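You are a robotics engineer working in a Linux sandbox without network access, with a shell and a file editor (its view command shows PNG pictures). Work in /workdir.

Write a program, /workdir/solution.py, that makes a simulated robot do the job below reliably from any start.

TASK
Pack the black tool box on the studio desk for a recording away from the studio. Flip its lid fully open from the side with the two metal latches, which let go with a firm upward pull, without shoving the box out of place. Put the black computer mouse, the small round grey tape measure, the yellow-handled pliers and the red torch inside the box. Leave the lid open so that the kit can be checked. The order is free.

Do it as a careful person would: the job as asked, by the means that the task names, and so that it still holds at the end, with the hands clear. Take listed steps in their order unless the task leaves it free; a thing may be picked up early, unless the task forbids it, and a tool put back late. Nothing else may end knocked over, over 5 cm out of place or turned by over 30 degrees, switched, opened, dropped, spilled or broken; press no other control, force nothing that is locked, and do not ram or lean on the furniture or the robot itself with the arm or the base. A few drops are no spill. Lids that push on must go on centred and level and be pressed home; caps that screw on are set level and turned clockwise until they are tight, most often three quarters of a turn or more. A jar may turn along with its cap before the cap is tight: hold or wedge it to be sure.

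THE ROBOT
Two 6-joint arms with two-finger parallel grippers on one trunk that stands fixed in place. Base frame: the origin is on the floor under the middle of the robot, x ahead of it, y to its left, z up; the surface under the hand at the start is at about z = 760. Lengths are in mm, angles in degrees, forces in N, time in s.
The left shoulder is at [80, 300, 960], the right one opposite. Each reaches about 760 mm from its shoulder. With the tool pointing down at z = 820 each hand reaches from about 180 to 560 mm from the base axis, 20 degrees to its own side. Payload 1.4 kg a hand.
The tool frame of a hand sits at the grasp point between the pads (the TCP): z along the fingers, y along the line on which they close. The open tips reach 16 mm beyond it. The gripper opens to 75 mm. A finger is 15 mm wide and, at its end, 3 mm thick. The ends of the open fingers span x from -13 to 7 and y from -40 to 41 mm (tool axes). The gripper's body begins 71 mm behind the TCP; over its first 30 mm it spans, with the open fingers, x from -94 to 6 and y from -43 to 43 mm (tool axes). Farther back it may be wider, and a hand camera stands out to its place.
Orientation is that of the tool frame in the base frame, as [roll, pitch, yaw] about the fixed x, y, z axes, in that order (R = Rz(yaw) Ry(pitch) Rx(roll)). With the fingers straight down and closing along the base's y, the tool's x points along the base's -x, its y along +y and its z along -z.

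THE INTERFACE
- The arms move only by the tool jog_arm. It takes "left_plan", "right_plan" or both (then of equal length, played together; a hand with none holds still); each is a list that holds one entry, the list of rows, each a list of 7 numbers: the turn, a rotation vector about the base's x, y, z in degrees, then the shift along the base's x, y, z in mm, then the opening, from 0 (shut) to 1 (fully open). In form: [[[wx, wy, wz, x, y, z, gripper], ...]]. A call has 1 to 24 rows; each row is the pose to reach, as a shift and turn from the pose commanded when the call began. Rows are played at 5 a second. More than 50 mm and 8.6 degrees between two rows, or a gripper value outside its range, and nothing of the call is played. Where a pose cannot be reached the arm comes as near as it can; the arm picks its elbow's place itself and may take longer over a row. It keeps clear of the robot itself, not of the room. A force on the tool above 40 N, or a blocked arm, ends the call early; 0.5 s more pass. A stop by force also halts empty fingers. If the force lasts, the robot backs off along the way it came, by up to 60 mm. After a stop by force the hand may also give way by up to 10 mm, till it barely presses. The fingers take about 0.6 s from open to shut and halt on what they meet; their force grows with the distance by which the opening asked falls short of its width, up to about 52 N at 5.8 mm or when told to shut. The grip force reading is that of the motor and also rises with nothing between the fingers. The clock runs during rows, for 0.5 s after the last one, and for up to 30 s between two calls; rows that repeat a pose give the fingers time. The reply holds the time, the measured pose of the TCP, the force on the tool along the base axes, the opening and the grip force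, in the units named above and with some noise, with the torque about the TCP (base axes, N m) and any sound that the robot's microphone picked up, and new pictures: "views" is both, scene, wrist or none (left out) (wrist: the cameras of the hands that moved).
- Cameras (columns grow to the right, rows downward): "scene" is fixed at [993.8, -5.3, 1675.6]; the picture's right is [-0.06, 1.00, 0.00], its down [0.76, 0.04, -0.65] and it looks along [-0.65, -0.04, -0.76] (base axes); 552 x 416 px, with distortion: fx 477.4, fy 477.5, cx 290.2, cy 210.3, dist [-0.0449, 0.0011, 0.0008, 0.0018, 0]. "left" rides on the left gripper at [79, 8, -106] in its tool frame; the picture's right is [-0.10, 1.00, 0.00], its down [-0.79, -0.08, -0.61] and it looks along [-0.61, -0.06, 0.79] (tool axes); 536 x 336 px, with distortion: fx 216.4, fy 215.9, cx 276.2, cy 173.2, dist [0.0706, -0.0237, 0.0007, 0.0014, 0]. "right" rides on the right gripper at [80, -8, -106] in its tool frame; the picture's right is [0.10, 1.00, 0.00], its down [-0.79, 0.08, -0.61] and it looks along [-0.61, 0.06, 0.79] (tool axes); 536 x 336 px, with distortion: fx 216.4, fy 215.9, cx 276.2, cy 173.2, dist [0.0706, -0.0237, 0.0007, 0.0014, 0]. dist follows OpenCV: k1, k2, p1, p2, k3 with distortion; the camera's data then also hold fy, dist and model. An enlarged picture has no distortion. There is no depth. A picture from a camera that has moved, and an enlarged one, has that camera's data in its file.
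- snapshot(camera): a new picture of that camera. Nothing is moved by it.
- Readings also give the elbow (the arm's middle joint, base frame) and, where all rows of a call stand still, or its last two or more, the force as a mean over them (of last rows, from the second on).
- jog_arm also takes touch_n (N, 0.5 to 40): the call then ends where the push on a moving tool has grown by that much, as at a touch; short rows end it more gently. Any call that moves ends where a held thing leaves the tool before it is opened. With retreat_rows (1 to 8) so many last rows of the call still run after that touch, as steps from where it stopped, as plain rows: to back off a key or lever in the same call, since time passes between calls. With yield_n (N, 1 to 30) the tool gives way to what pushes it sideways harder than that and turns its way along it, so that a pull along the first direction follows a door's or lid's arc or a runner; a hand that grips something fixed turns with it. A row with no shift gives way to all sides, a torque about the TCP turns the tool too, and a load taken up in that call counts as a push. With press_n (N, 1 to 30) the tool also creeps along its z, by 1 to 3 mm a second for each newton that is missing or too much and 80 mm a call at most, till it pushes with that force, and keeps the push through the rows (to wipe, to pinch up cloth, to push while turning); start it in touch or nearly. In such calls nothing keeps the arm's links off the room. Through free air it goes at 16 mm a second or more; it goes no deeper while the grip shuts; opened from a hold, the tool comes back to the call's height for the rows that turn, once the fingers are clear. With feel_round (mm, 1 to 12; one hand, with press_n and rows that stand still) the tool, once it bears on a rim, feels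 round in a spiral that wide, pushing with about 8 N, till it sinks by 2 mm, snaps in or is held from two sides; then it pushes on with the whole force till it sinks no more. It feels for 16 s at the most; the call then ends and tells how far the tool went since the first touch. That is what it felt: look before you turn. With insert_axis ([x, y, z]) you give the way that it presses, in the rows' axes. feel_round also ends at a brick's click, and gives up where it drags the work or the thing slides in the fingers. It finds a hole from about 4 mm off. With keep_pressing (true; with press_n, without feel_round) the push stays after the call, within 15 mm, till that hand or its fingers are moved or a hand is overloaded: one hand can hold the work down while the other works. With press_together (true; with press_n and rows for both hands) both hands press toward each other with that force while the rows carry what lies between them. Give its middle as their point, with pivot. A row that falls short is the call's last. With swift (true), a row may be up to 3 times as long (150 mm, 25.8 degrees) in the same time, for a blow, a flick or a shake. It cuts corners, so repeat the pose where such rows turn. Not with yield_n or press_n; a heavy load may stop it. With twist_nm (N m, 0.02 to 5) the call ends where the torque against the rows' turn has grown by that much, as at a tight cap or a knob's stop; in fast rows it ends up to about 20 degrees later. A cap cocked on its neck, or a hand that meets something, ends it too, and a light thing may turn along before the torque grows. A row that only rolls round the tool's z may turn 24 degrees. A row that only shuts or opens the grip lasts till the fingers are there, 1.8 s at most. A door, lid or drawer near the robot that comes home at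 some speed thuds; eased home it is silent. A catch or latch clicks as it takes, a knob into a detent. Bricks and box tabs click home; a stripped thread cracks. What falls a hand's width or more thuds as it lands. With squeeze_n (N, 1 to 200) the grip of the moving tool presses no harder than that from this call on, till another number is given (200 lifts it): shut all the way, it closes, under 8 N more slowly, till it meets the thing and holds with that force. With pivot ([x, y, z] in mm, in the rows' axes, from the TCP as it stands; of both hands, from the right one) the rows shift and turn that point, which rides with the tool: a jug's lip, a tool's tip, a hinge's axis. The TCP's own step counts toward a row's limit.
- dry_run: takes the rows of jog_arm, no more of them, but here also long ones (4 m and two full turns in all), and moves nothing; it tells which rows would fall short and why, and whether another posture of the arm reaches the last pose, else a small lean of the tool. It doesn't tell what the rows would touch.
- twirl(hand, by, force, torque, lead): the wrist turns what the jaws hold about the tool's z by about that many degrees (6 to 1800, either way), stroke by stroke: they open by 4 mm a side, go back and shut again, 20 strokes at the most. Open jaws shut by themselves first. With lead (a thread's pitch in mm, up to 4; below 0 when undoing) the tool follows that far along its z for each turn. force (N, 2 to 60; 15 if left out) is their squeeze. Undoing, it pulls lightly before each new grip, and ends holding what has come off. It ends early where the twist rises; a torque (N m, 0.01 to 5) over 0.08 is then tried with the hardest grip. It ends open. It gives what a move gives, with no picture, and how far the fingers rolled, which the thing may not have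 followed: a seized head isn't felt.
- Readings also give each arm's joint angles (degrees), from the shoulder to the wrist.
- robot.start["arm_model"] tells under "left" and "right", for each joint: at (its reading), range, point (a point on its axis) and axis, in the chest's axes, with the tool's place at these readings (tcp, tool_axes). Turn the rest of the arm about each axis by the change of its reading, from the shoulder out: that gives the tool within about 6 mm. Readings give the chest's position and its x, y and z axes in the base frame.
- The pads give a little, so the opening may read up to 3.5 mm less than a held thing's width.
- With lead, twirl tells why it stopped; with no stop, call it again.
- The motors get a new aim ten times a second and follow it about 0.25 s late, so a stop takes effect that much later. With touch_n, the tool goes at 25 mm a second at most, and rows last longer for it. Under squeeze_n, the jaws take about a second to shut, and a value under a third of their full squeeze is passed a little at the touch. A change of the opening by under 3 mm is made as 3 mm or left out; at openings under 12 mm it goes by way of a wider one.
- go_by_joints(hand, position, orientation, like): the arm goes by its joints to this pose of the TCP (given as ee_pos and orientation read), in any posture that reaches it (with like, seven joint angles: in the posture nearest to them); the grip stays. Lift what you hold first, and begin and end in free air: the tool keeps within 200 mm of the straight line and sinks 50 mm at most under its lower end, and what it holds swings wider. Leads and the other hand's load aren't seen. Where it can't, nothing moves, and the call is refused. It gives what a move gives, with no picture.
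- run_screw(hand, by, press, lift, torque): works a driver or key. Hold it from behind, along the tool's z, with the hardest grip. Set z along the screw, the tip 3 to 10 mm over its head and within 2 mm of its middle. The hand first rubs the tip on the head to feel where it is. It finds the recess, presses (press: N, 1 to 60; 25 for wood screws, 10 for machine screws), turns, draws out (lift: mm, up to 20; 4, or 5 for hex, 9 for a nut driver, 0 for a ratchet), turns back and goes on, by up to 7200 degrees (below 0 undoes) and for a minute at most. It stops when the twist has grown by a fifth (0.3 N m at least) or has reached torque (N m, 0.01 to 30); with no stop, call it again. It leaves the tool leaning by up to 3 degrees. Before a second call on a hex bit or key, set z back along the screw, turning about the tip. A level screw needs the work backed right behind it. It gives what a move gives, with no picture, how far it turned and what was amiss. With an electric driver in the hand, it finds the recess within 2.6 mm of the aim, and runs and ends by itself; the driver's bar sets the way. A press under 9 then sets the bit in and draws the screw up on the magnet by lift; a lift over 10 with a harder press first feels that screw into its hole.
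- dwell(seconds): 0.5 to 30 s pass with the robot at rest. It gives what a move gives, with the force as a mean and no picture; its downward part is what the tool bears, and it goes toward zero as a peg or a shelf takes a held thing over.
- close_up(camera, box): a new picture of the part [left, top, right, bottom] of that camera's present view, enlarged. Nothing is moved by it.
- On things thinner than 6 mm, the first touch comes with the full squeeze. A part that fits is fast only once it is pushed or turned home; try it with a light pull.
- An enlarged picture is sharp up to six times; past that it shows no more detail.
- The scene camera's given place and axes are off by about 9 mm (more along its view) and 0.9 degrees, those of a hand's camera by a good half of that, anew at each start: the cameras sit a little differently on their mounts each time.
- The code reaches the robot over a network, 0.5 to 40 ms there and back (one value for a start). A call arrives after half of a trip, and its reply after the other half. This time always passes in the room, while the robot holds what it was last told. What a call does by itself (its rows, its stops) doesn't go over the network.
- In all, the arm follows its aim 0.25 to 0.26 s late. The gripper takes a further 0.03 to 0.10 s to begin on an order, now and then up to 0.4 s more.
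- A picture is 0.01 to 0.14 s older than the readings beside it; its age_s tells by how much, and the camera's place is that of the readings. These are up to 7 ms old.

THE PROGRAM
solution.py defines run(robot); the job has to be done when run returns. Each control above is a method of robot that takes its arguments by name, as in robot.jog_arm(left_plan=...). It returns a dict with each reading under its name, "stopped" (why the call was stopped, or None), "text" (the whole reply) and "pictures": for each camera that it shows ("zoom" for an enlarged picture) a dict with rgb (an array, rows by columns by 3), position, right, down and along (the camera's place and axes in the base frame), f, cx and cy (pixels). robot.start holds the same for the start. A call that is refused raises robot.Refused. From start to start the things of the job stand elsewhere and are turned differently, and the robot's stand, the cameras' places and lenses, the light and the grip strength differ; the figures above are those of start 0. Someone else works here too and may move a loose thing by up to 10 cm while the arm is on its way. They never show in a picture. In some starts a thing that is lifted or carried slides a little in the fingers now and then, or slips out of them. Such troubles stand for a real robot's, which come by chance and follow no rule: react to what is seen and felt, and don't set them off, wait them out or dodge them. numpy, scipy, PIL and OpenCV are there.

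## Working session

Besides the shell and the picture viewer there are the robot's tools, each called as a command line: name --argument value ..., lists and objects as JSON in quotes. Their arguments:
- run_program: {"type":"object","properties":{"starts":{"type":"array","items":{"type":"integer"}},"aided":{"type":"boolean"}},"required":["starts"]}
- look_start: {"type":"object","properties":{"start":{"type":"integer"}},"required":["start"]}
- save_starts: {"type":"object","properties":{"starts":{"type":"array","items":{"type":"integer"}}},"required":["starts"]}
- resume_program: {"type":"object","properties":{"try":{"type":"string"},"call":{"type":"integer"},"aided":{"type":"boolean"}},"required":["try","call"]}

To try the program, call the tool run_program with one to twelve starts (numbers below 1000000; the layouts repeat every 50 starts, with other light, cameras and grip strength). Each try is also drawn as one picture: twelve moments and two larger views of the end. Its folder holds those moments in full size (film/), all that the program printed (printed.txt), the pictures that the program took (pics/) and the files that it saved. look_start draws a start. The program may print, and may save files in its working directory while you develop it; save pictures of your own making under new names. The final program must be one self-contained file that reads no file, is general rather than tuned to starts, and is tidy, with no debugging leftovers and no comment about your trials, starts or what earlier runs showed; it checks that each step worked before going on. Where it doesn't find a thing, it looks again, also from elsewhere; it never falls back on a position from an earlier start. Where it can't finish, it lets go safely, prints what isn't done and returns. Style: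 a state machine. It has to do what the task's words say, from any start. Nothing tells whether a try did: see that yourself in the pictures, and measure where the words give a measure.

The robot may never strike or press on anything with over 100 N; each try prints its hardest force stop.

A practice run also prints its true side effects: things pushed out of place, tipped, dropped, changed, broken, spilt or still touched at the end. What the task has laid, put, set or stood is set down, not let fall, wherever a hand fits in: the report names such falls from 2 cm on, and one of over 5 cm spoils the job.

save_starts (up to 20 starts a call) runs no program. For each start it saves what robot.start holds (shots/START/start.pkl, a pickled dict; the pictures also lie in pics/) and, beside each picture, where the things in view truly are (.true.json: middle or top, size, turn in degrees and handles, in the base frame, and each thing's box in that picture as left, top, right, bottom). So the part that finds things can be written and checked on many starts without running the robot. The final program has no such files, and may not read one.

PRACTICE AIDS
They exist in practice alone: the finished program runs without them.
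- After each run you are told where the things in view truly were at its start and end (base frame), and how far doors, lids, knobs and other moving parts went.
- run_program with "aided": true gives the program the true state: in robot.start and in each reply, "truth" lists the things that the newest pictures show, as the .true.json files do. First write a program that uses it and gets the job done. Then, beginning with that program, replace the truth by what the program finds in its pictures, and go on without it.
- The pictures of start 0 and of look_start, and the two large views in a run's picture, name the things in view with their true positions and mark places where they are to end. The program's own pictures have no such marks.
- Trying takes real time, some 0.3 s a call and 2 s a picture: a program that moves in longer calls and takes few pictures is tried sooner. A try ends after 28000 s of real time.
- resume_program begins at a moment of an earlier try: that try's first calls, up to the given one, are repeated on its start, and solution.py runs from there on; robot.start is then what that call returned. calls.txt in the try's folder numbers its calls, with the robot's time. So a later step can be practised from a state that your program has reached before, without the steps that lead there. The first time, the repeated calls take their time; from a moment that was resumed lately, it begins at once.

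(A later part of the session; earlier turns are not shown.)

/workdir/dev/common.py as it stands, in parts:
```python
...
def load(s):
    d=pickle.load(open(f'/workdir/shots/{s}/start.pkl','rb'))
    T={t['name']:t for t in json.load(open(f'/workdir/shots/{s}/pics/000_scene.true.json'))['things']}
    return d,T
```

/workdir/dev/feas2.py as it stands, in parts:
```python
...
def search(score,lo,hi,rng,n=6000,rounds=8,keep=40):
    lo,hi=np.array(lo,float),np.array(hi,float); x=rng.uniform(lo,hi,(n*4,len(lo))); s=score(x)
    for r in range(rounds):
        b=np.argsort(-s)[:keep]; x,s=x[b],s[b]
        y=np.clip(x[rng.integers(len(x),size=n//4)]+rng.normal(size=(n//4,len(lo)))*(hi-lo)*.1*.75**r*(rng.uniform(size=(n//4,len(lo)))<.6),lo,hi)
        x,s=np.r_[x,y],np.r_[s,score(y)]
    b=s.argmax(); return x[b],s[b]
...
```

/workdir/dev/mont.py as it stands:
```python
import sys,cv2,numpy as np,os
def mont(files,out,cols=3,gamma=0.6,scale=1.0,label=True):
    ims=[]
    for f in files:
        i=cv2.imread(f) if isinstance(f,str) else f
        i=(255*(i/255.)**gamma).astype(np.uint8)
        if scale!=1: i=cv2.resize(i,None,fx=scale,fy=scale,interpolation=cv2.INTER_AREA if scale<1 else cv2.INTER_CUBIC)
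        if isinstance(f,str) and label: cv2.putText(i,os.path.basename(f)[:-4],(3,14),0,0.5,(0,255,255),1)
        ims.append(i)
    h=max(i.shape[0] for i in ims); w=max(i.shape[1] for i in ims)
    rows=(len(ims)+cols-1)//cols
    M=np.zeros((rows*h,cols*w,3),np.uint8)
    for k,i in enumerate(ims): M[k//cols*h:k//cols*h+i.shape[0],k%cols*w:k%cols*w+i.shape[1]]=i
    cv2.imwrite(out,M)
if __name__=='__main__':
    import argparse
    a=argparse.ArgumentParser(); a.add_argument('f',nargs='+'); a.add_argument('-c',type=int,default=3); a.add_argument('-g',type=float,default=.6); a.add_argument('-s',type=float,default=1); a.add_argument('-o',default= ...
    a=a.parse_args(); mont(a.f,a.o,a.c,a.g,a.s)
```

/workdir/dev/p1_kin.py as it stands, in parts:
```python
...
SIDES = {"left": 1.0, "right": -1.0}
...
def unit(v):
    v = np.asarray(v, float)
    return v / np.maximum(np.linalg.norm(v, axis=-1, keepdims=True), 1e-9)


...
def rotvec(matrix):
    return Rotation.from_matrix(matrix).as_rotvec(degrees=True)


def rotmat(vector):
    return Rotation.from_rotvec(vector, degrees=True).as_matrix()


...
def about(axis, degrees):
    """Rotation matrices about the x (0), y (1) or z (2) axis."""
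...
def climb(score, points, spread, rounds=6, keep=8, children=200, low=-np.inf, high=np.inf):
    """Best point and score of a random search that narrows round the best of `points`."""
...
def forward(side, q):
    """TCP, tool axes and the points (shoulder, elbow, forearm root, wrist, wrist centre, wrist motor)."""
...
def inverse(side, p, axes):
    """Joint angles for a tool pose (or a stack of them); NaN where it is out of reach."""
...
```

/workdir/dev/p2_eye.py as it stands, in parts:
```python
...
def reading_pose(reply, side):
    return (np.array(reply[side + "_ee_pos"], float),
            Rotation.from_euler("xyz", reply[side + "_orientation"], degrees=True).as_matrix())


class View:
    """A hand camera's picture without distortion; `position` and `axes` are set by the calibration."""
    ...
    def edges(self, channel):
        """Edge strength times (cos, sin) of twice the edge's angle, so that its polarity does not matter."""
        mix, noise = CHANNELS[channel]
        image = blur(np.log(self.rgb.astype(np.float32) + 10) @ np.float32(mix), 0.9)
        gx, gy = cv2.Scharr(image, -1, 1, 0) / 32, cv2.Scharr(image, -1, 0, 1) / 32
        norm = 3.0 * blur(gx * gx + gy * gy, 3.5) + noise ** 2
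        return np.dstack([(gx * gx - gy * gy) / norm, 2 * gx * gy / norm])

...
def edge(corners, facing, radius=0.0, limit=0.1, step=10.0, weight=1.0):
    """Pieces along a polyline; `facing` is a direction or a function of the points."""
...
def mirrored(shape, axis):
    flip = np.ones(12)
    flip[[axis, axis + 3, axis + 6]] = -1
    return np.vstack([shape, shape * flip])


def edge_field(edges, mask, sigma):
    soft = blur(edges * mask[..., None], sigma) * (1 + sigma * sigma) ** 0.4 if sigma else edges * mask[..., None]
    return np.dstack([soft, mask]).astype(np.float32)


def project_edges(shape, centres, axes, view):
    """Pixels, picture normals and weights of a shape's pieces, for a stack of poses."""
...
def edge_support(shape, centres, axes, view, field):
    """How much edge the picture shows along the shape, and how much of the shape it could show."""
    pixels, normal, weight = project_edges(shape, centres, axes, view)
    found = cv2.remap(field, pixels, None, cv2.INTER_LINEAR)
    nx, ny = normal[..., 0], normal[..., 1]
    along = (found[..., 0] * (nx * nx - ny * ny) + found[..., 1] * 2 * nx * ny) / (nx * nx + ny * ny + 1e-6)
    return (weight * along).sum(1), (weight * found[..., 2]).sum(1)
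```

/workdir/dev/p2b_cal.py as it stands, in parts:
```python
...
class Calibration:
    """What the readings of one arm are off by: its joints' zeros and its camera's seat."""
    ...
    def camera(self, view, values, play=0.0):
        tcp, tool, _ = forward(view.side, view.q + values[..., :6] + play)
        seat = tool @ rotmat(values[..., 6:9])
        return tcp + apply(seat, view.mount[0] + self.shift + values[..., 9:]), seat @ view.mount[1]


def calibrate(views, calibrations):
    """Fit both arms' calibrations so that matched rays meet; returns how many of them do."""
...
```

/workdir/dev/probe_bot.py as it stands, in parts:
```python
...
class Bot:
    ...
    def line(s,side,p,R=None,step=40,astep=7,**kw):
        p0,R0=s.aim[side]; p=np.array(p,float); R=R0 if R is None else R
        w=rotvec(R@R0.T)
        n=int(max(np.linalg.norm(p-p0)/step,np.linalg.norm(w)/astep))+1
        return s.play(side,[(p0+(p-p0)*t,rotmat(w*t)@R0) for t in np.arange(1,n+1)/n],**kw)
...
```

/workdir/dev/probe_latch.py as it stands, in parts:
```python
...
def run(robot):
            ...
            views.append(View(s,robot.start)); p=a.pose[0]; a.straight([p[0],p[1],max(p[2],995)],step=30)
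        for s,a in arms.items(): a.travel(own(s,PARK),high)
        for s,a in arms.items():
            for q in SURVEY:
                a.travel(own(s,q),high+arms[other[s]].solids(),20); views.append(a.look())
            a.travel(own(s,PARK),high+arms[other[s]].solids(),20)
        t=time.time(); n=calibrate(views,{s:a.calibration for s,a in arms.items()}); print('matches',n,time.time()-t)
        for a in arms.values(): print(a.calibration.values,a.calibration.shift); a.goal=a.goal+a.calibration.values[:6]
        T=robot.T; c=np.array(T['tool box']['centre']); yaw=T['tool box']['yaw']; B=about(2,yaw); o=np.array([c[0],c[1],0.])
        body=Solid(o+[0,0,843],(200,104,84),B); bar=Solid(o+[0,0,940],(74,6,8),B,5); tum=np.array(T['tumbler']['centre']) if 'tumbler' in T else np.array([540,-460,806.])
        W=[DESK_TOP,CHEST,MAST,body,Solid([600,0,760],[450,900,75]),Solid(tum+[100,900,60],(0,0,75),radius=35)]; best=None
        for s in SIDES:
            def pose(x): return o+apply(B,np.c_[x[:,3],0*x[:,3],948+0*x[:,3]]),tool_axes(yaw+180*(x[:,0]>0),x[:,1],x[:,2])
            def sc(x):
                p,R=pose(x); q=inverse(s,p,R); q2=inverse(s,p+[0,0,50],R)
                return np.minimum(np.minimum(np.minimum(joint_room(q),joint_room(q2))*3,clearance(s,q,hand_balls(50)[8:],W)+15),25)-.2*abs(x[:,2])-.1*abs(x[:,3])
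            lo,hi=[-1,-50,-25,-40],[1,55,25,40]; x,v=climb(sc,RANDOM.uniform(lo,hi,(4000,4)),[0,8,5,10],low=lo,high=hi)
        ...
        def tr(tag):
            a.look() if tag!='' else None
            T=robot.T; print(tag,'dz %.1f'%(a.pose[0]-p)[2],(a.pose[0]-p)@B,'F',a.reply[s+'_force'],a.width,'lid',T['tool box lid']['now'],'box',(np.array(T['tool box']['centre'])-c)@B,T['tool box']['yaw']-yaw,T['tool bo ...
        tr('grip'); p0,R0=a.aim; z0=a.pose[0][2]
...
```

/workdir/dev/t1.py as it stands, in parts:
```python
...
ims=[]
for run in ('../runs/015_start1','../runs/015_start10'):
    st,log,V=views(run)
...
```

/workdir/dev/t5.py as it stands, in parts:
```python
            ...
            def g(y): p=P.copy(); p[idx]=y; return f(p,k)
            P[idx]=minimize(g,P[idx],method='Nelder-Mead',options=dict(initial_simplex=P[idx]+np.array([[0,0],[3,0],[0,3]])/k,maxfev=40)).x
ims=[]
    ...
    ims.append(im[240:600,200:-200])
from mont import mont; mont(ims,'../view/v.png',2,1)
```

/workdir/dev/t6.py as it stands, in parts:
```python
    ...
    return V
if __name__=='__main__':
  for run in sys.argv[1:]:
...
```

```bash
cd /workdir/dev && cat > t7.py <<'E'
exec(open('p1_kin.py').read()+open('p2_eye.py').read())
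import pickle,sys
np.set_printoptions(precision=1,suppress=True,linewidth=200)
def jac(S,q):
    p,R,_=forward(S,q); P,RR,_=forward(S,q+.01*np.eye(6))
    return np.c_[(P-p)/1000/np.radians(.01),rotvec(RR@R.T)/.01]
K=np.array([80,80,80,10,10,10.])
for run,S,a,b in (('../runs/017_start7','right',20,10),('../runs/017_start2','left',23,3)):
    st,log=pickle.load(open(run+'/log.pkl','rb'))
    aim=reading_pose(st,S); D=[]
    for i,(n,kw,r) in enumerate(log):
        if S+'_plan' in kw:
            W=np.array(kw[S+'_plan'][0]); aim=(aim[0]+W[-1,3:6],rotmat(W[-1,:3])@aim[1])
            qr=inverse(S,*reading_pose(r,S)); qc=inverse(S,*aim); 
            w=-np.linalg.solve(jac(S,qr),K*np.radians(qc-qr)) if not np.isnan(qr+qc).any() else np.zeros(6)
            D.append(f"{i+1} dq {qc-qr} F {np.array(r[S+'_force'])} {r[S+'_torque']} pred {w[:3]} {w[3:].round(2).tolist()}")
    print(run,qr); print('\n'.join(D[-a-6:-b]))
print(log[60][2]['text'])
E
python3 t7.py
```

```text
../runs/017_start7 [ 25.8  46.7  51.7  43.6  33.7 -63.9]
52 dq [-0.3 -0.2  0.3 -0.1  0.  -0. ] F [0.6 1.4 0.3] [-0.07, 0.0, -0.03] pred [6.1 3.3 3.1] [-1.19, 1.36, 0.67]
53 dq [ 0.  -0.4 -0.1 -0.1 -0.2 -0.6] F [-5.3 -3.  -3.2] [0.07, 0.01, -0.03] pred [2.1 0.9 0.1] [-0.16, 0.43, 0.15]
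54 dq [ 0.1 -0.2  2.2  0.8 -0.7 -0.1] F [8.1 2.2 3.9] [-0.05, 0.13, -0.06] pred [29.9 11.6 13.2] [-4.63, 6.25, 3.4]
55 dq [-0.3  1.1  1.6  2.8 -1.4  0.1] F [7.8 3.  5.5] [0.02, 0.1, 0.0] pred [9.9 4.8 7.2] [-1.58, 2.1, 1.1]
56 dq [ 0.   2.3  0.8  4.  -2.1 -0.4] F [-7.2 -3.2  3.3] [0.12, 0.14, 0.02] pred [-9.1 -3.6  1.3] [1.63, -1.75, -1.08]
57 dq [-0.3  3.1  1.2  4.  -2.4 -0.1] F [0.5 0.5 6.9] [0.07, 0.25, -0.01] pred [-10.1  -3.3   3.5] [1.33, -1.75, -1.06]
58 dq [ 0.1  3.8  1.7  5.3 -2.8 -0. ] F [1.2 0.4 9. ] [0.06, 0.26, 0.09] pred [-9.8 -4.3  5.4] [1.41, -1.65, -0.98]
60 dq [ 0.   3.6  1.7  3.6 -3.3 -0.3] F [ 0.  -0.8  9.2] [0.08, 0.24, -0.13] pred [-6.4 -3.1  7. ] [0.75, -0.74, -0.48]
62 dq [ 0.1  3.2  1.   4.5 -3.3 -0.3] F [-8.7 -3.3  4.5] [0.29, 0.08, -0.18] pred [-13.5  -5.7   1.8] [2.29, -2.55, -1.47]
63 dq [ 0.   2.7  0.4  5.1 -2.9 -0.3] F [-5.  -1.1  2.5] [0.29, 0.13, -0.19] pred [-17.9  -7.   -2. ] [3.24, -3.77, -2.12]
64 dq [-0.1  1.9  0.6  5.1 -2.2 -0.5] F [-8.3 -1.8  0.3] [0.36, -0.1, -0.21] pred [-11.2  -3.7  -1.2] [2.26, -2.55, -1.5]
65 dq [-0.2  1.4  0.2  5.3 -1.6 -0.5] F [-4.8 -1.4 -0.6] [0.17, 0.0, -0.17] pred [-12.8  -3.7  -3.6] [2.59, -3.13, -1.8]
66 dq [-0.4  0.7  0.2  5.4 -1.1 -0.4] F [-3.9 -0.6 -1.9] [0.26, -0.15, -0.27] pred [-8.8 -1.6 -3.7] [2.02, -2.48, -1.46]
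67 dq [-0.4  0.6 -0.5  5.  -0.6 -0.4] F [-5.1 -0.3 -2.6] [0.25, -0.22, -0.32] pred [-18.2  -5.2  -8.8] [3.45, -4.65, -2.5]
68 dq [-0.4 -0.2  0.   3.6 -0.2 -0.1] F [-13.3  -2.4  -6.2] [0.28, -0.29, -0.38] pred [-1.5  1.2 -2.5] [0.67, -0.89, -0.57]
69 dq [-0.4 -0.  -1.3  3.4  0.2 -0. ] F [-1.6  1.  -5.6] [0.2, -0.11, -0.01] pred [-28.7  -9.5 -15.5] [4.92, -7.16, -3.49]
../runs/017_start2 [ -2.8  41.9  60.7  75.2 -32.6 -88.1]
17 dq [ 1.5 -0.4 -0.2  0.8 -1.1  1.1] F [ 0.2 -0.7 -0.4] [-0.05, 0.03, -0.03] pred [ 11.8 -29.6  -0.7] [3.49, 1.2, 4.25]
19 dq [-0.5  0.8  0.  -0.3  0.7  0. ] F [-0.9  3.8  0.8] [-0.03, 0.08, -0.02] pred [-1.2  4.7  0.8] [-0.69, -0.11, -0.83]
21 dq [-0.2  1.  -0.9  0.2  0.3  0.2] F [-2.8  7.1 -2.8] [-0.15, 0.07, 0.0] pred [-3.8 10.9 -5. ] [-1.46, -1.68, -2.39]
23 dq [ 0.1  1.1 -1.4  1.1 -0.2 -0.7] F [-5.2  4.2 -3.6] [0.03, -0.06, -0.04] pred [-17.1  12.7 -11.5] [-1.15, -4.63, -3.69]
25 dq [ 0.2 -0.3  0.3 -0.1 -0.2 -0.5] F [2.5 0.4 2.3] [0.08, 0.07, 0.01] pred [3.1 0.4 3.5] [-0.22, 0.92, -0.02]
26 dq [ 0.2 -0.2  0.2 -0.1 -0.4 -0.4] F [-0.4 -1.1 -1.1] [0.05, 0.0, -0.07] pred [2.1 0.  2.3] [-0.07, 0.64, -0.01]
49 dq [-0.   1.  -1.2  0.5 -0.5 -0.1] F [-8.2  0.5 -3.1] [0.06, -0.05, -0.02] pred [-21.9  -1.7  -8.3] [-0.96, -4.18, 4.06]
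50 dq [ 0.4  1.  -1.1  0.4 -0.6  0.2] F [-7.6 -1.  -2.2] [0.07, 0.03, 0.09] pred [-21.9  -3.3  -8. ] [-0.74, -4.18, 4.13]
51 dq [ 0.   0.6  1.1 -1.2  0.3 -0. ] F [2.8 0.5 4. ] [0.05, 0.15, -0.03] pred [9.  1.1 6.3] [0.74, 1.9, -1.85]
52 dq [-0.6  0.4  1.7 -1.4  1.3 -0.3] F [-4.4  0.8  1.7] [-0.07, 0.02, -0.12] pred [16.9  3.8  8.8] [0.67, 3.41, -3.46]
53 dq [-0.7  1.2  2.  -1.3  2.1 -0.2] F [5.5 2.4 8.5] [0.58, 0.34, -0.24] pred [14.7  4.1 10.6] [0.74, 3.01, -3.03]
54 dq [-0.9  1.9  1.8 -0.7  2.7  0.4] F [4.5 2.5 8.1] [0.63, 0.38, -0.11] pred [8.3 3.6 9.8] [0.52, 1.75, -1.65]
55 dq [-1.   2.4  1.1  0.2  3.3  0.5] F [-1.4  2.2  7.1] [0.31, 0.28, -0.1] pred [-3.8  2.6  6.3] [-0.06, -0.64, 0.74]
57 dq [-0.9  2.2  1.3 -2.7  3.1 -0.1] F [-5.8  2.3  5.9] [0.04, 0.08, 0.15] pred [1.5 3.8 9. ] [0.26, 0.77, -0.67]
59 dq [-0.9  1.9  0.1 -1.2  3.1 -0. ] F [-10.    1.6   2.3] [-0.23, -0.1, 0.24] pred [-10.7   2.3   2.4] [-0.52, -1.73, 1.8]
60 dq [-0.7  1.3 -0.3 -0.7  2.5  0.3] F [-6.7  0.9  0.9] [-0.33, -0.32, 0.39] pred [-11.7   1.5  -0.2] [-0.68, -2.04, 2.1]
61 dq [-0.5  0.9 -0.7 -0.2  1.5  0.5] F [-8.2  1.3 -0.7] [-0.23, -0.19, 0.33] pred [-13.4   0.4  -2.7] [-0.73, -2.47, 2.48]
62 dq [-0.4  0.1 -0.7 -0.   1.   0.3] F [-0.8  0.7 -2.3] [-0.39, -0.31, 0.44] pred [-8.5  0.6 -3.3] [-0.7, -1.58, 1.57]
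63 dq [-0.3 -0.6 -0.7  0.4  0.   0.5] F [-4.3 -0.4 -3.8] [-0.24, -0.33, 0.35] pred [-4.9  0.3 -4.1] [-0.57, -0.98, 1.0]
64 dq [-0.1 -0.7 -1.6  1.2 -1.1  0.9] F [-14.3   0.1  -8.6] [-0.34, -0.42, 0.39] pred [-14.7  -1.1  -9.3] [-0.9, -3.01, 2.78]
65 dq [-0.  -0.9 -2.3  2.  -2.3  0.8] F [-9.3 -0.5 -9. ] [-0.31, -0.28, 0.29] pred [-24.2  -1.8 -14.3] [-1.23, -5.03, 4.32]
66 dq [-0.1 -1.5 -2.5  2.3 -3.2  0.4] F [ -9.3  -0.5 -11. ] [-0.34, -0.29, 0.24] pred [-22.9  -1.1 -15.9] [-1.29, -4.82, 3.95]
67 dq [-0.1 -2.  -2.9  2.7 -4.3  0.3] F [ -8.8  -0.6 -12.9] [-0.33, -0.39, 0.23] pred [-25.2  -1.2 -18.7] [-1.38, -5.37, 4.2]
68 dq [ 0.  -2.6 -2.9  2.9 -5.4  0. ] F [-13.8  -0.9 -16.2] [-0.34, -0.38, 0.05] pred [-22.   -1.1 -19.5] [-1.22, -4.78, 3.55]
70 dq [-0.1 -2.9 -2.4  2.4 -5.7  0.4] F [ -4.3   0.1 -11. ] [-0.15, 0.09, -0.08] pred [-13.3  -0.7 -16.4] [-0.82, -2.97, 2.23]
72 dq [-0.  -2.2 -3.4  3.6 -5.8  0.7] F [-13.   -0.1 -15.6] [-0.23, -0.15, -0.14] pred [-38.1  -1.9 -27.1] [-1.97, -8.18, 6.13]
t: 103.7
left_ee_pos: [504.4, 150.8, 953.5]
left_orientation: [-177.3, -33.8, -95.1]
left_force: [-8.2, 1.3, -0.7]
left_torque: [-0.23, -0.19, 0.33]
left_gripper_width: 22.4
left_grasp_force: 20.3
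left_joint angles: [2.6, 41.6, 0.0, 65.9, 71.0, 56.1, 88.7]
left_elbow: [255.1, 290.8, 1157.0]
right_ee_pos: [290.4, -434.3, 1082.9]
right_orientation: [-179.9, 24.5, 149.9]
right_force: [1.3, -0.5, 0.9]
right_torque: [-0.07, 0.0, 0.01]
right_gripper_width: 75.0
right_grasp_force: 0.0
right_joint angles: [-30.2, -9.8, 0.0, 90.3, 75.0, 90.1, -0.1]
right_elbow: [38.1, -287.0, 1220.0]
left joints allow a turn about the tool's z of: [210.0, -20.0]
chest position: [0.1, -0.1, 959.8]
chest axes: [[1.0, 0.0, 0.0001], [0.0, 1.0, 0.0], [-0.0001, 0.0, 1.0]]
```

```bash
cd /workdir/dev && cat > t8.py <<'E'
exec(open('p1_kin.py').read()+open('p2_eye.py').read())
import pickle,sys
np.set_printoptions(precision=1,suppress=True,linewidth=200)
run,S,a,b=sys.argv[1],sys.argv[2],int(sys.argv[3]),int(sys.argv[4])
st,log=pickle.load(open(run+'/log.pkl','rb'))
aim=reading_pose(st,S)
for i,(n,kw,r) in enumerate(log):
    if S+'_plan' in kw:
        W=np.array(kw[S+'_plan'][0]); aim=(aim[0]+W[-1,3:6],rotmat(W[-1,:3])@aim[1])
        P,R=reading_pose(r,S); qr=inverse(S,P,R); qc=inverse(S,*aim)
        if r['stopped']: aim=(P,R)
        if a<=i+1<=b: print(i+1,len(W),'t',r['t'],'read',P,'aim-read',aim[0]-P,rotvec(aim[1]@R.T),'q',qr,'dq',qc-qr,r[S+'_force'],r[S+'_gripper_width'],[l for l in r['text'].split('\n') if not l.startswith(('left','right','chest','t:'))])
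E
python3 t8.py ../runs/017_start7 right 46 58; python3 t8.py ../runs/017_start2 left 49 55; ls ../runs/017_start7/pics | tail -22 | grep png | tr '\n' ' '; python3 mont.py ../runs/017_start7/pics/059_right.png ../runs/017_start2/pics/056_left.png -c 2 -g .5 -s 1.3
```

```text
47 24 t 84.2 read [ 297.  -430.2 1082.8] aim-read [-1.1  0.   0.2] [ 0.2 -0.2 -0.4] q [-27.7  -8.6  89.2  75.3  -1.1  -2.2] dq [-0.3 -0.3  0.2 -0.   0.3  0.2] [5.0, -0.2, 4.4] 74.9 []
48 1 t 85.2 read [ 288.8 -432.7 1085. ] aim-read [-0.3  0.4 -0.3] [ 0.3 -0.2 -0.4] q [-30.1 -10.2  90.1  75.4   0.1  -0.1] dq [-0.2 -0.1  0.2 -0.1  0.2  0.4] [3.8, 0.2, 3.4] 74.9 []
49 19 t 94.1 read [ 575.1   17.5 1008.9] aim-read [ 0.5  1.3 -7.2] [-0.2  0.3  0.4] q [ 25.9  47.6  42.9  47.7  34.2 -64.5] dq [ 0.   0.7  0.2 -0.3  0.2 -0.4] [4.4, 0.9, 1.2] 49.9 []
50 1 t 94.8 read [575.8  12.9 998.6] aim-read [ 3.3 -2.9 -6.5] [-0.5  0.3 -0.3] q [ 25.5  47.7  44.5  47.3  34.  -64.7] dq [-0.3  0.9 -0.5  0.2 -0.2 -0.3] [5.9, 3.1, 2.9] 49.9 []
51 1 t 95.5 read [ 573.8   15.7 1000.6] aim-read [ 0.2  1.6 -5.3] [0.2 0.6 0.1] q [ 25.9  48.3  42.7  48.7  34.  -64.6] dq [ 0.   0.6  0.  -0.3  0.4  0.3] [-8.4, -4.2, -2.6] 49.9 []
52 1 t 96.2 read [577.1  14.6 999.3] aim-read [ 1.3 -3.1  0.1] [ 0.   0.  -0.3] q [ 25.5  48.3  43.4  47.4  34.5 -64.3] dq [-0.3 -0.2  0.3 -0.1  0.  -0. ] [0.6, 1.4, 0.3] 49.9 []
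53 1 t 97.0 read [573.2  14.8 995.7] aim-read [ 1.  -0.   4.6] [-0.  -1.   0.3] q [ 25.8  48.2  43.7  48.2  33.9 -64.5] dq [ 0.  -0.4 -0.1 -0.1 -0.2 -0.6] [-5.3, -3.0, -3.2] 49.9 []
54 10 t 99.5 read [583.8  20.8 972.8] aim-read [ -7.4  -5.  -16.1] [-1.7  2.2 -0.4] q [ 25.8  46.3  54.7  35.1  34.5 -65. ] dq [ 0.1 -0.2  2.2  0.8 -0.7 -0.1] [8.1, 2.2, 3.9] 49.9 []
55 1 t 100.2 read [580.2  17.  971.7] aim-read [ -8.9 -12.  -29.6] [-3.2  4.6 -1.3] q [ 25.5  45.   57.1  34.3  34.8 -64.4] dq [-0.3  1.1  1.6  2.8 -1.4  0.1] [7.8, 3.0, 5.5] 49.9 []
56 1 t 100.9 read [576.9  19.4 970.2] aim-read [-10.9 -11.3 -39. ] [-4.6  5.3 -1. ] q [ 25.8  45.1  57.1  34.8  34.9 -64.6] dq [ 0.   2.3  0.8  4.  -2.1 -0.4] [-7.2, -3.2, 3.3] 49.9 []
57 1 t 101.7 read [578.3  15.  969.7] aim-read [-10.9 -16.1 -50. ] [-5.3  6.6 -1.7] q [ 25.5  45.3  56.3  36.   34.6 -64.9] dq [-0.3  3.1  1.2  4.  -2.4 -0.1] [0.5, 0.5, 6.9] 49.9 []
58 1 t 102.4 read [578.6  19.1 969.2] aim-read [-18.5 -17.  -63.6] [-6.7  8.8 -1.6] q [ 25.8  45.4  56.6  34.9  34.5 -64.2] dq [ 0.1  3.8  1.7  5.3 -2.8 -0. ] [1.2, 0.4, 9.0] 49.9 []
49 16 t 92.7 read [508.6 149.6 993.1] aim-read [ 2.3 -1.2 -0.8] [-0.5  0.3  0. ] q [ -2.5  40.2  59.7  75.9 -34.7 -88.9] dq [-0.   1.  -1.2  0.5 -0.5 -0.1] [-8.2, 0.5, -3.1] 50.0 []
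50 1 t 93.4 read [511.1 151.6 993.3] aim-read [ 3.2  2.3 -1.6] [-0.6  0.3  0.3] q [ -2.2  40.8  58.9  76.1 -34.9 -88.4] dq [ 0.4  1.  -1.1  0.4 -0.6  0.2] [-7.6, -1.0, -2.2] 50.0 []
51 8 t 95.5 read [515.2 153.2 954.4] aim-read [ -0.3   0.7 -10.4] [0.3 0.6 0.1] q [ -1.8  41.6  66.8  67.2 -35.7 -88.2] dq [ 0.   0.6  1.1 -1.2  0.3 -0. ] [2.8, 0.5, 4.0] 50.0 []
52 1 t 96.2 read [514.2 151.3 954.3] aim-read [ -2.7  -1.9 -13.3] [ 1.3  0.8 -0.2] q [ -2.   41.1  67.7  66.5 -35.8 -88.7] dq [-0.6  0.4  1.7 -1.4  1.3 -0.3] [-4.4, 0.8, 1.7] 50.0 []
53 1 t 96.9 read [514.2 151.1 954. ] aim-read [ -4.9  -1.6 -22.9] [ 2.2  2.  -0.4] q [ -2.   41.   68.   66.1 -35.8 -88.7] dq [-0.7  1.2  2.  -1.3  2.1 -0.2] [5.5, 2.4, 8.5] 50.0 []
54 1 t 97.6 read [513.9 151.2 953.8] aim-read [ -7.2  -1.3 -28.5] [ 2.8  2.6 -1. ] q [ -2.   40.6  68.5  65.6 -35.6 -88.7] dq [-0.9  1.9  1.8 -0.7  2.7  0.4] [4.5, 2.5, 8.1] 49.8 []
55 1 t 98.3 read [513.9 151.  953.2] aim-read [ -8.1  -0.9 -30.9] [ 3.5  3.3 -1.2] q [ -2.1  40.7  68.6  65.5 -35.6 -88.8] dq [-1.   2.4  1.1  0.2  3.3  0.5] [-1.4, 2.2, 7.1] 50.0 []
056_right.png 072_right.png 075_right.png 087_right.png 089_right.png 091_right.png 094_right.png 096_right.png 098_right.png 100_right.png 104_right.png [ WARN:0@0.011] global loadsave.cpp:275 findDecoder imread_('../runs/017_start7/pics/059_right.png'): can't open/read file: check file path/integrity
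Traceback (most recent call last):
  File "/workdir/dev/mont.py", line 18, in <module>
    a=a.parse_args(); mont(a.f,a.o,a.c,a.g,a.s)
                      ~~~~^^^^^^^^^^^^^^^^^^^^^
  File "/workdir/dev/mont.py", line 6, in mont
    i=(255*(i/255.)**gamma).astype(np.uint8)
            ~^~~~~
TypeError: unsupported operand type(s) for /: 'NoneType' and 'float'
```

View /workdir/view/v.png

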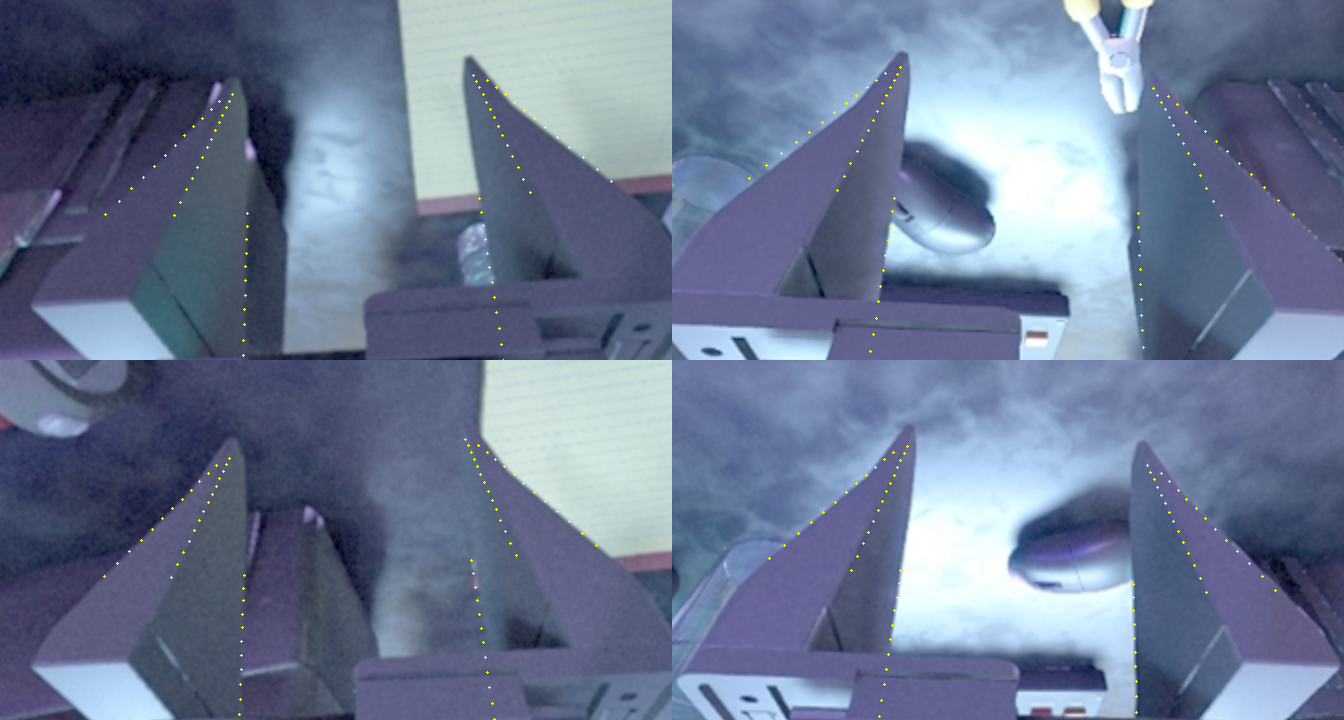

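```bash
cd /workdir/dev && cat > data.py <<'E'
import pickle,sys,time,os,glob,re
for f in ('p1_kin.py','p2_eye.py','p2b_cal.py'): exec(open('/workdir/dev/'+f).read())
from mont import mont
import json
np.set_printoptions(precision=1,suppress=True,linewidth=200)
def allT(s):
    A={}
    for c in ['left','right','scene']:
        for t in json.load(open(f'/workdir/shots/{s%50}/pics/000_{c}.true.json'))['things']: A[t['name']]=t
    return A
def getviews(run):
    st,log=pickle.load(open(run+'/log.pkl','rb')); V=[]; last=st; T={}
    for i,r in enumerate([st]+[l[2] for l in log]):
        if 'left_ee_pos' in r: last=r
        T.update({t['name']:t for t in r.get('truth',[])})
        for S in SIDES:
            if S in r.get('pictures',{}): v=View(S,{**last,'pictures':r['pictures']}); v.call=i; v.truth=dict(T); V.append(v)
    return V
def dataset(run,force=False):
    run=run if '/' in run else '/workdir/runs/'+run; V=getviews(run); n=len(V) if '015_' in run else 22; f=run+'/cal.pkl'
    if force or not os.path.exists(f):
        cal={s:Calibration() for s in SIDES}; m=calibrate(V[:n],cal)
        for v in V[n:]: v.position,v.axes=cal[v.side].camera(v,cal[v.side].values)
        pickle.dump(([(v.position,v.axes) for v in V],{s:(c.values,c.shift) for s,c in cal.items()},m),open(f,'wb'))
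    P,c,m=pickle.load(open(f,'rb'))
    for v,(p,a) in zip(V,P): v.position,v.axes=p,a
    return V[:n],V[n:],allT(int(re.search(r'start(\d+)',run).group(1))),c
def pix(v,X):
    l=(X-v.position)@v.axes; return (l[...,:2]/np.maximum(l[...,2:],1)*v.focal+v.middle).astype(np.float32)
def gam(rgb): return (255*(rgb[...,::-1]/255)**.5).astype(np.uint8)
E
cat > t9.py <<'E'
from data import *
ims=[]
for run in ('015_start1','017_start2','015_start3'):
    V,X,T,c=dataset(run); b=T['tool box']; B=about(2,b['yaw']); o=np.array([*b['centre'][:2],0.])
    def rect(G,n):
        P=o+G@B.T; acc=0; w=1e-3; e=0
        for v in V:
            d=unit(v.position-P); f=np.clip(d@(B@n)-.25,0,1)*(300/np.linalg.norm(v.position-P,axis=-1))**2; u=pix(v,P); m=cv2.remap(v.mask,u,None,0)*f
            E=np.linalg.norm(v.edges('grey'),axis=2); e=e+cv2.remap(E,u,None,1)*m; w=w+m
        return np.dstack([np.clip(e/w*350,0,255).astype(np.uint8)]*3)
    a,bb=np.meshgrid(np.arange(-220,220,.85),np.arange(125,-125,-.85)); top=rect(np.dstack([a,bb,927+0*a]),np.array([0,0,1.]))
    sg=1 if b['yaw']>0 else -1
    a,z=np.meshgrid(np.arange(-220,220,.85),np.arange(965,745,-.85)); fr=rect(np.dstack([a,104*sg+0*a,z]),np.array([0,sg,0.]))
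    im=np.vstack([top,fr])
    for t in range(-200,201,50): cv2.line(im,(int((t+220)/.85),0),(int((t+220)/.85),6),(0,255,255)); cv2.line(im,(int((t+220)/.85),len(im)-6),(int((t+220)/.85),len(im)),(0,255,255))
    for t in range(-100,101,50): cv2.line(im,(0,int((125-t)/.85)),(6,int((125-t)/.85)),(0,255,255))
    for t in (760,800,850,883,927,950): cv2.line(im,(0,len(top)+int((965-t)/.85)),(8,len(top)+int((965-t)/.85)),(0,255,255))
    ims.append(im)
mont(ims,'../view/v.png',3,1)
E
python3 t9.py
```

```text
(no output)
```

View /workdir/view/v.png

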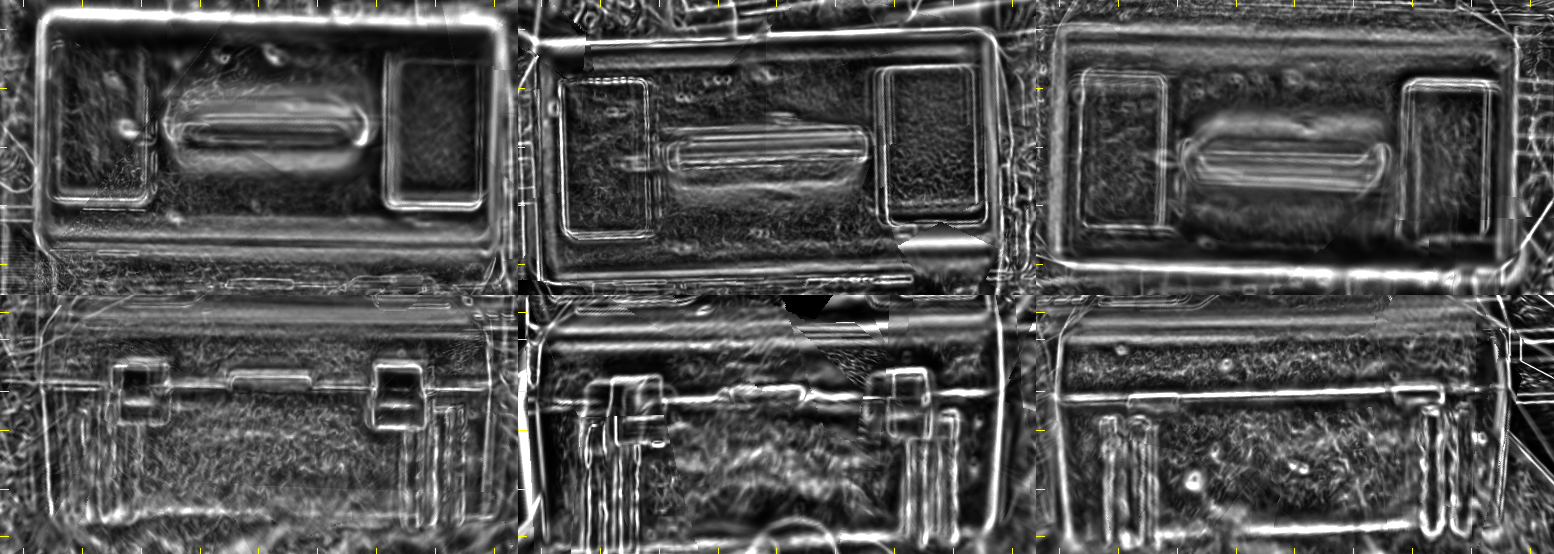

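```bash
cd /workdir/dev && cat > t10.py <<'E'
from data import *
from scipy.optimize import minimize
def parts(p):
    g=p.get; UPV=(0,0,1)
    def rect(a0,a1,z0,z1,b,f,**k): return edge([(a0,b,z0),(a1,b,z0),(a1,b,z1),(a0,b,z1),(a0,b,z0)],f,**k)
    q=lambda s:mirrored(mirrored(s,0),1)
    return dict(
     seam=q(np.vstack([edge([(0,g('sb'),883),(85,g('sb'),883)],(0,1,0),step=20),edge([(150,g('sb'),883),(180,g('sb'),883)],(0,1,0),step=20),edge([(g('sa'),0,883),(g('sa'),85,883)],(1,0,0),step=20)])),
     foot=q(np.vstack([edge([(0,g('fb'),g('fz')),(120,g('fb'),g('fz'))],(0,1,0),step=20),edge([(g('fa'),0,g('fz')),(g('fa'),80,g('fz'))],(1,0,0),step=20)])),
     top=q(np.vstack([edge([(0,g('tb'),g('tz')),(175,g('tb'),g('tz'))],(0,1,1),g('tr'),.6,step=20),edge([(g('ta'),0,g('tz')),(g('ta'),80,g('tz'))],(1,0,1),g('tr'),.6,step=20)])),
     corner=q(edge([(g('ca')-g('ct'),g('cb')-g('ct'),775),(g('ca'),g('cb'),880)],(1,1,0),g('cr'),.6,step=20)),
     panel=q(np.vstack([edge([(g('p0'),0,g('pz')),(g('p0'),55,g('pz'))],UPV,step=18),edge([(g('p1'),0,g('pz')),(g('p1'),55,g('pz'))],UPV,step=18),edge([(108,g('pb'),g('pz')),(170,g('pb'),g('pz'))],UPV,step=18)])),
     bar=q(edge([(0,g('hb'),g('hz')),(60,g('hb'),g('hz'))],(0,1,0),g('hr'),0,step=15)),
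     latch=mirrored(rect(g('l0'),g('l1'),g('lz0'),g('lz1'),-g('lb'),(0,-1,0),step=12),0),
     lip=edge([(-32,-g('ib'),g('iz')),(32,-g('ib'),g('iz'))],(0,-1,.3),step=12),
     hinge=mirrored(np.vstack([edge([(110,g('gb'),g(k)),(148,g('gb'),g(k))],(0,1,.3),step=12) for k in('g0','g1')]),0))
P=dict(sb=99,sa=193,fb=94,fa=187,fz=761,tb=84,ta=178,tz=912,tr=15,ca=180,cb=86,ct=4,cr=13,p0=100,p1=178,pb=62,pz=927,hb=4,hz=942,hr=7,l0=90,l1=130,lz0=853,lz1=903,lb=104,ib=104,iz=895,gb=103,g0=877,g1=890)
GR=dict(seam=['sb','sa'],foot=['fb','fa','fz'],top=['tb','ta','tz','tr'],corner=['ca','cb','ct','cr'],panel=['p0','p1','pb','pz'],bar=['hb','hz','hr'],latch=['l0','l1','lz0','lz1','lb'],lip=['ib','iz'],hinge=['gb','g0','g1'])
def pose(x): R=about(2,x[:,2])@about(0,x[:,4])@about(1,x[:,5]); return np.c_[x[:,:2],860+x[:,3]]-R@np.array([0,0,860.]),R
def sc(M,x,V,F):
    c,R=pose(x); s=np.sum([edge_support(M,c,R,v,f) for v,f in zip(V,F)],0); return s[0]/(s[1]+3)
if __name__=='__main__':
  D=[]
  for run in ('015_start1','015_start3','015_start10','015_start22','017_start2','017_start7'):
    V,X,T,c=dataset(run); b=T['tool box']; E=[v.edges('grey') for v in V]; ax=T['tool box lid']['axis']; yaw=np.degrees(np.arctan2(-ax[1],-ax[0]))
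    D.append(dict(run=run,V=V,X=X,F=[[edge_field(e,v.mask,s) for e,v in zip(E,V)] for s in(2,0.7)],x=np.array([*b['centre'][:2],yaw,0,0,0.]),t=np.array([*b['centre'][:2],yaw,0,0,0.])))
  for it in range(4):
    k=int(it>0); M=np.vstack(list(parts(P).values()))
    for d in D:
        d['x'],v=climb(lambda x:sc(M,x,d['V'],d['F'][k]),d['x'][None],np.array([4,4,1,3,.6,.6])/(1+it),6,4,40)
        if it in(0,3): print(d['run'],d['x']-d['t'],round(v,3))
    for g,keys in GR.items():
        def f(y):
            m=parts({**P,**dict(zip(keys,y))})[g]; return -np.mean([sc(m,d['x'][None],d['V'],d['F'][k])[0] for d in D])
        y=np.array([P[n] for n in keys],float); r=minimize(f,y,method='Nelder-Mead',options=dict(initial_simplex=y+np.vstack([0*y,np.eye(len(y))*3/(1+it)]),maxfev=12*len(y)))
        P.update(zip(keys,r.x.round(1).tolist()))
        if it==3: print(g,round(-r.fun,2),{n:P[n] for n in keys},[round(float(sc(parts(P)[g],d['x'][None],d['V'],d['F'][k])[0]),2) for d in D])
  pickle.dump(P,open('boxP.pkl','wb'))
  M=np.vstack(list(parts(P).values())); ims=[]
  for d in D[4:]:
    for v in d['X'][:1]+d['V'][5:7]:
        im=cv2.resize(gam(v.rgb),None,fx=1,fy=1); px,_,w=project_edges(M,*pose(d['x'][None]),v)
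        for u in px[0][w[0]>0]: cv2.circle(im,(int(u[0]+.5),int(u[1]+.5)),1,(0,255,255),-1)
        ims.append(im)
  mont(ims,'../view/v.png',3,1)
E
export OMP_NUM_THREADS=1 OPENBLAS_NUM_THREADS=1; time python3 t10.py
```

```text
015_start1 [ 0.2 -7.8 -0.5  8.5  1.4 -0. ] 0.396
015_start3 [-3.2 -7.4  0.8  8.5  0.7 -0.4] 0.398
015_start10 [-10.2  -5.6  -0.5   7.3  -0.6  -0.3] 0.419
015_start22 [-1.7  0.8 -0.8  9.3 -0.4  0. ] 0.395
017_start2 [-13.3   4.    0.9   1.3  -1.6  -0.5] 0.379
017_start7 [-11.1  -3.1  -1.3   8.5  -0.   -1. ] 0.383
015_start1 [ 7.9 -8.9 -0.9  4.7  0.1  0.2] 0.475
015_start3 [-1.4 -9.8 -0.7  7.3  0.6 -0.1] 0.521
015_start10 [-10.8  -6.9  -0.5   4.8   0.1   0. ] 0.555
015_start22 [-2.   0.6 -1.   6.6  0.3 -0.2] 0.421
017_start2 [-10.2   8.4   1.3   9.3  -0.5  -0.3] 0.447
017_start7 [-4.7 -5.7 -0.8  9.2  0.8 -0.1] 0.484
seam 0.36 {'sb': 107.8, 'sa': 203.4} [0.33, 0.39, 0.45, 0.3, 0.29, 0.42]
foot 0.52 {'fb': 96.7, 'fa': 193.7, 'fz': 751.3} [0.64, 0.59, 0.55, 0.42, 0.47, 0.45]
top 0.62 {'tb': 90.3, 'ta': 185.2, 'tz': 914.2, 'tr': 13.2} [0.63, 0.64, 0.76, 0.63, 0.54, 0.56]
corner 0.52 {'ca': 186.1, 'cb': 87.7, 'ct': 4.9, 'cr': 14.1} [0.53, 0.57, 0.6, 0.27, 0.6, 0.57]
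panel 0.41 {'p0': 100.3, 'p1': 180.3, 'pb': 63.2, 'pz': 930.1} [0.31, 0.44, 0.4, 0.42, 0.48, 0.43]
bar 0.49 {'hb': -0.2, 'hz': 943.8, 'hr': 0.1} [0.59, 0.63, 0.69, 0.23, 0.27, 0.56]
latch 0.18 {'l0': 95.9, 'l1': 132.4, 'lz0': 860.8, 'lz1': 895.9, 'lb': 103.3} [0.37, 0.0, 0.0, 0.34, 0.38, 0.0]
lip 0.23 {'ib': 107.5, 'iz': 889.1} [0.46, 0.0, 0.0, 0.49, 0.45, 0.0]
hinge 0.26 {'gb': 107.5, 'g0': 878.7, 'g1': 878.7} [0.0, 0.42, 0.32, 0.47, 0.0, 0.34]
real	0m37.740s
user	0m38.109s
sys	0m0.974s
```

View /workdir/view/v.png

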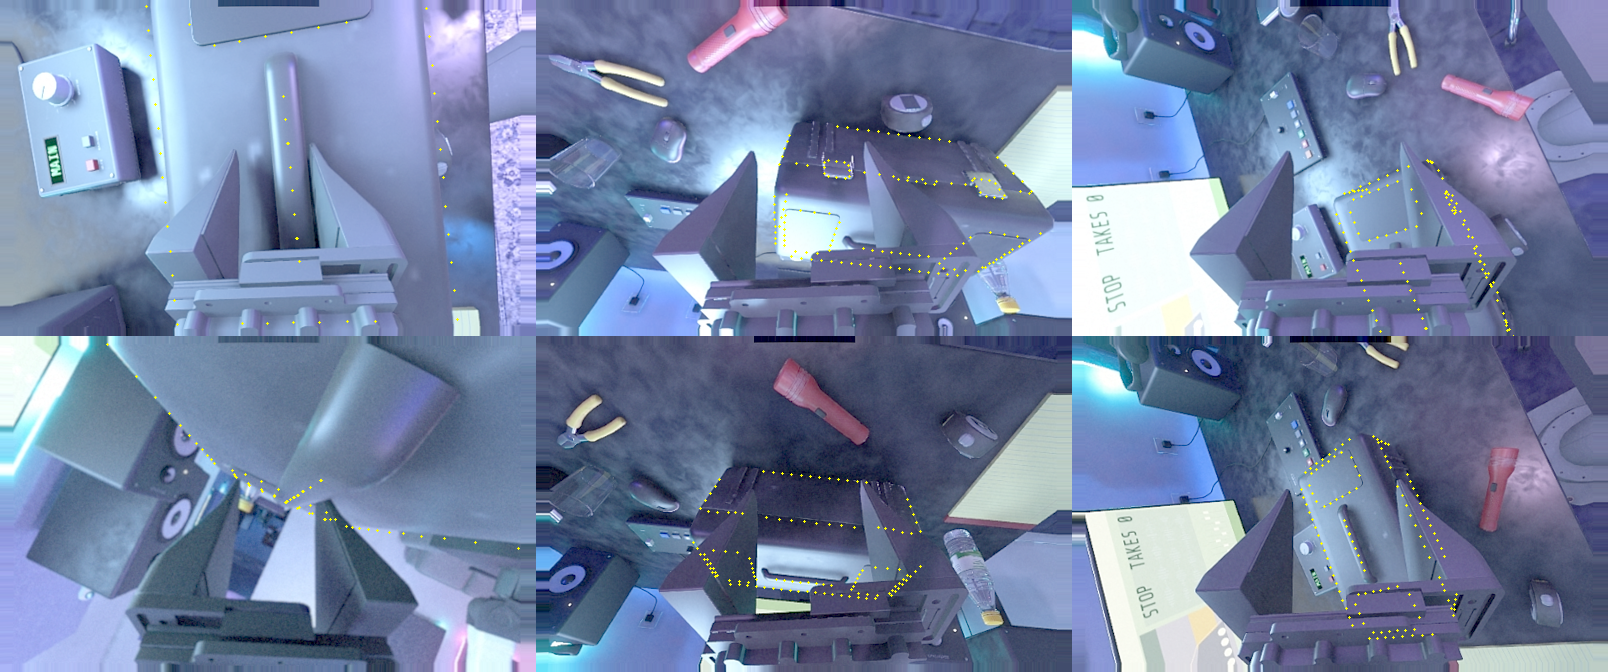

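```bash
cd /workdir/dev && export OMP_NUM_THREADS=1 OPENBLAS_NUM_THREADS=1; sed -i "s/^P=dict(.*/P=dict(sb=103,sa=199,fb=96,fa=193,fz=760,tb=89,ta=184,tz=922,tr=14,ca=186,cb=88,ct=5,cr=14,p0=100,p1=180,pb=63,pz=937,hb=5,hz=958,hr=6,l0=93,l1=132,lz0=860,lz1=903,lb=106,ib=107,iz=895,gb=106,g0=878,g1=888)/; s/np.array(\[4,4,1,3,.6,.6\])\/(1+it)/np.array([4,4,1,0,0,0])\/(1+it)/; s/hb=\['hb'/XX/" t10.py; python3 t10.py | tail -15; cat > t11.py <<'E'
from data import *
ims=[]
for run in ('015_start1','015_start3','015_start10','017_start7'):
    V,X,T,c=dataset(run); b=T['tool box']; B=about(2,b['yaw']); o=np.array([*b['centre'][:2],0.])
    a,z=np.meshgrid(np.arange(-110,110,.3),np.arange(985,915,-.3)); P=o+np.dstack([a,0*a,z])@B.T
    def good(v):
        d=v.position-(o+[0,0,950]); u=pix(v,P[::20,::20]); return cv2.remap(v.mask,u,None,0).mean()**4*abs(unit(d)@B[:,1])**4/np.linalg.norm(d)
    v=max(V,key=good); im=cv2.remap(gam(v.rgb),pix(v,P),None,cv2.INTER_CUBIC); d=unit(v.position-(o+[0,0,950]))@B
    for t in range(920,985,10): cv2.line(im,(0,int((985-t)/.3)),(10,int((985-t)/.3)),(0,255,255)); cv2.putText(im,str(t),(12,int((985-t)/.3)+4),0,.35,(0,255,255))
    cv2.putText(im,str(d.round(2).tolist()),(300,12),0,.45,(0,255,255)); ims.append(im)
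mont(ims,'../view/v.png',2,1)
E
python3 t11.py
```

```text
015_start1 [ 7.3 -8.8 -1.   0.   0.   0. ] 0.456
015_start3 [ -0.9 -10.   -1.1   0.    0.    0. ] 0.547
015_start10 [-11.8  -4.6  -0.2   0.    0.    0. ] 0.489
015_start22 [-3.6 -0.5 -0.6  0.   0.   0. ] 0.459
017_start2 [-7.5  8.5  1.6  0.   0.   0. ] 0.473
017_start7 [-3.3 -5.8 -0.7  0.   0.   0. ] 0.47
seam 0.51 {'sb': 103.9, 'sa': 198.6} [0.4, 0.66, 0.52, 0.41, 0.47, 0.58]
foot 0.52 {'fb': 98.5, 'fa': 193.5, 'fz': 760.1} [0.6, 0.6, 0.54, 0.47, 0.43, 0.47]
top 0.58 {'tb': 92.3, 'ta': 187.7, 'tz': 921.7, 'tr': 10.9} [0.6, 0.61, 0.67, 0.58, 0.53, 0.49]
corner 0.51 {'ca': 183.3, 'cb': 87.1, 'ct': 5.3, 'cr': 16.7} [0.49, 0.65, 0.52, 0.34, 0.5, 0.57]
panel 0.4 {'p0': 99.7, 'p1': 179.7, 'pb': 63.7, 'pz': 938.4} [0.32, 0.4, 0.34, 0.43, 0.47, 0.43]
bar 0.39 {'hb': -3.0, 'hz': 949.9, 'hr': 11.1} [0.36, 0.43, 0.37, 0.38, 0.44, 0.34]
latch 0.18 {'l0': 94.2, 'l1': 131.9, 'lz0': 868.0, 'lz1': 902.9, 'lb': 105.5} [0.36, 0.0, 0.0, 0.37, 0.34, 0.0]
lip 0.31 {'ib': 101.2, 'iz': 889.0} [0.75, 0.0, 0.0, 0.66, 0.42, 0.0]
hinge 0.31 {'gb': 104.4, 'g0': 884.9, 'g1': 884.9} [0.0, 0.56, 0.46, 0.44, 0.0, 0.38]
```

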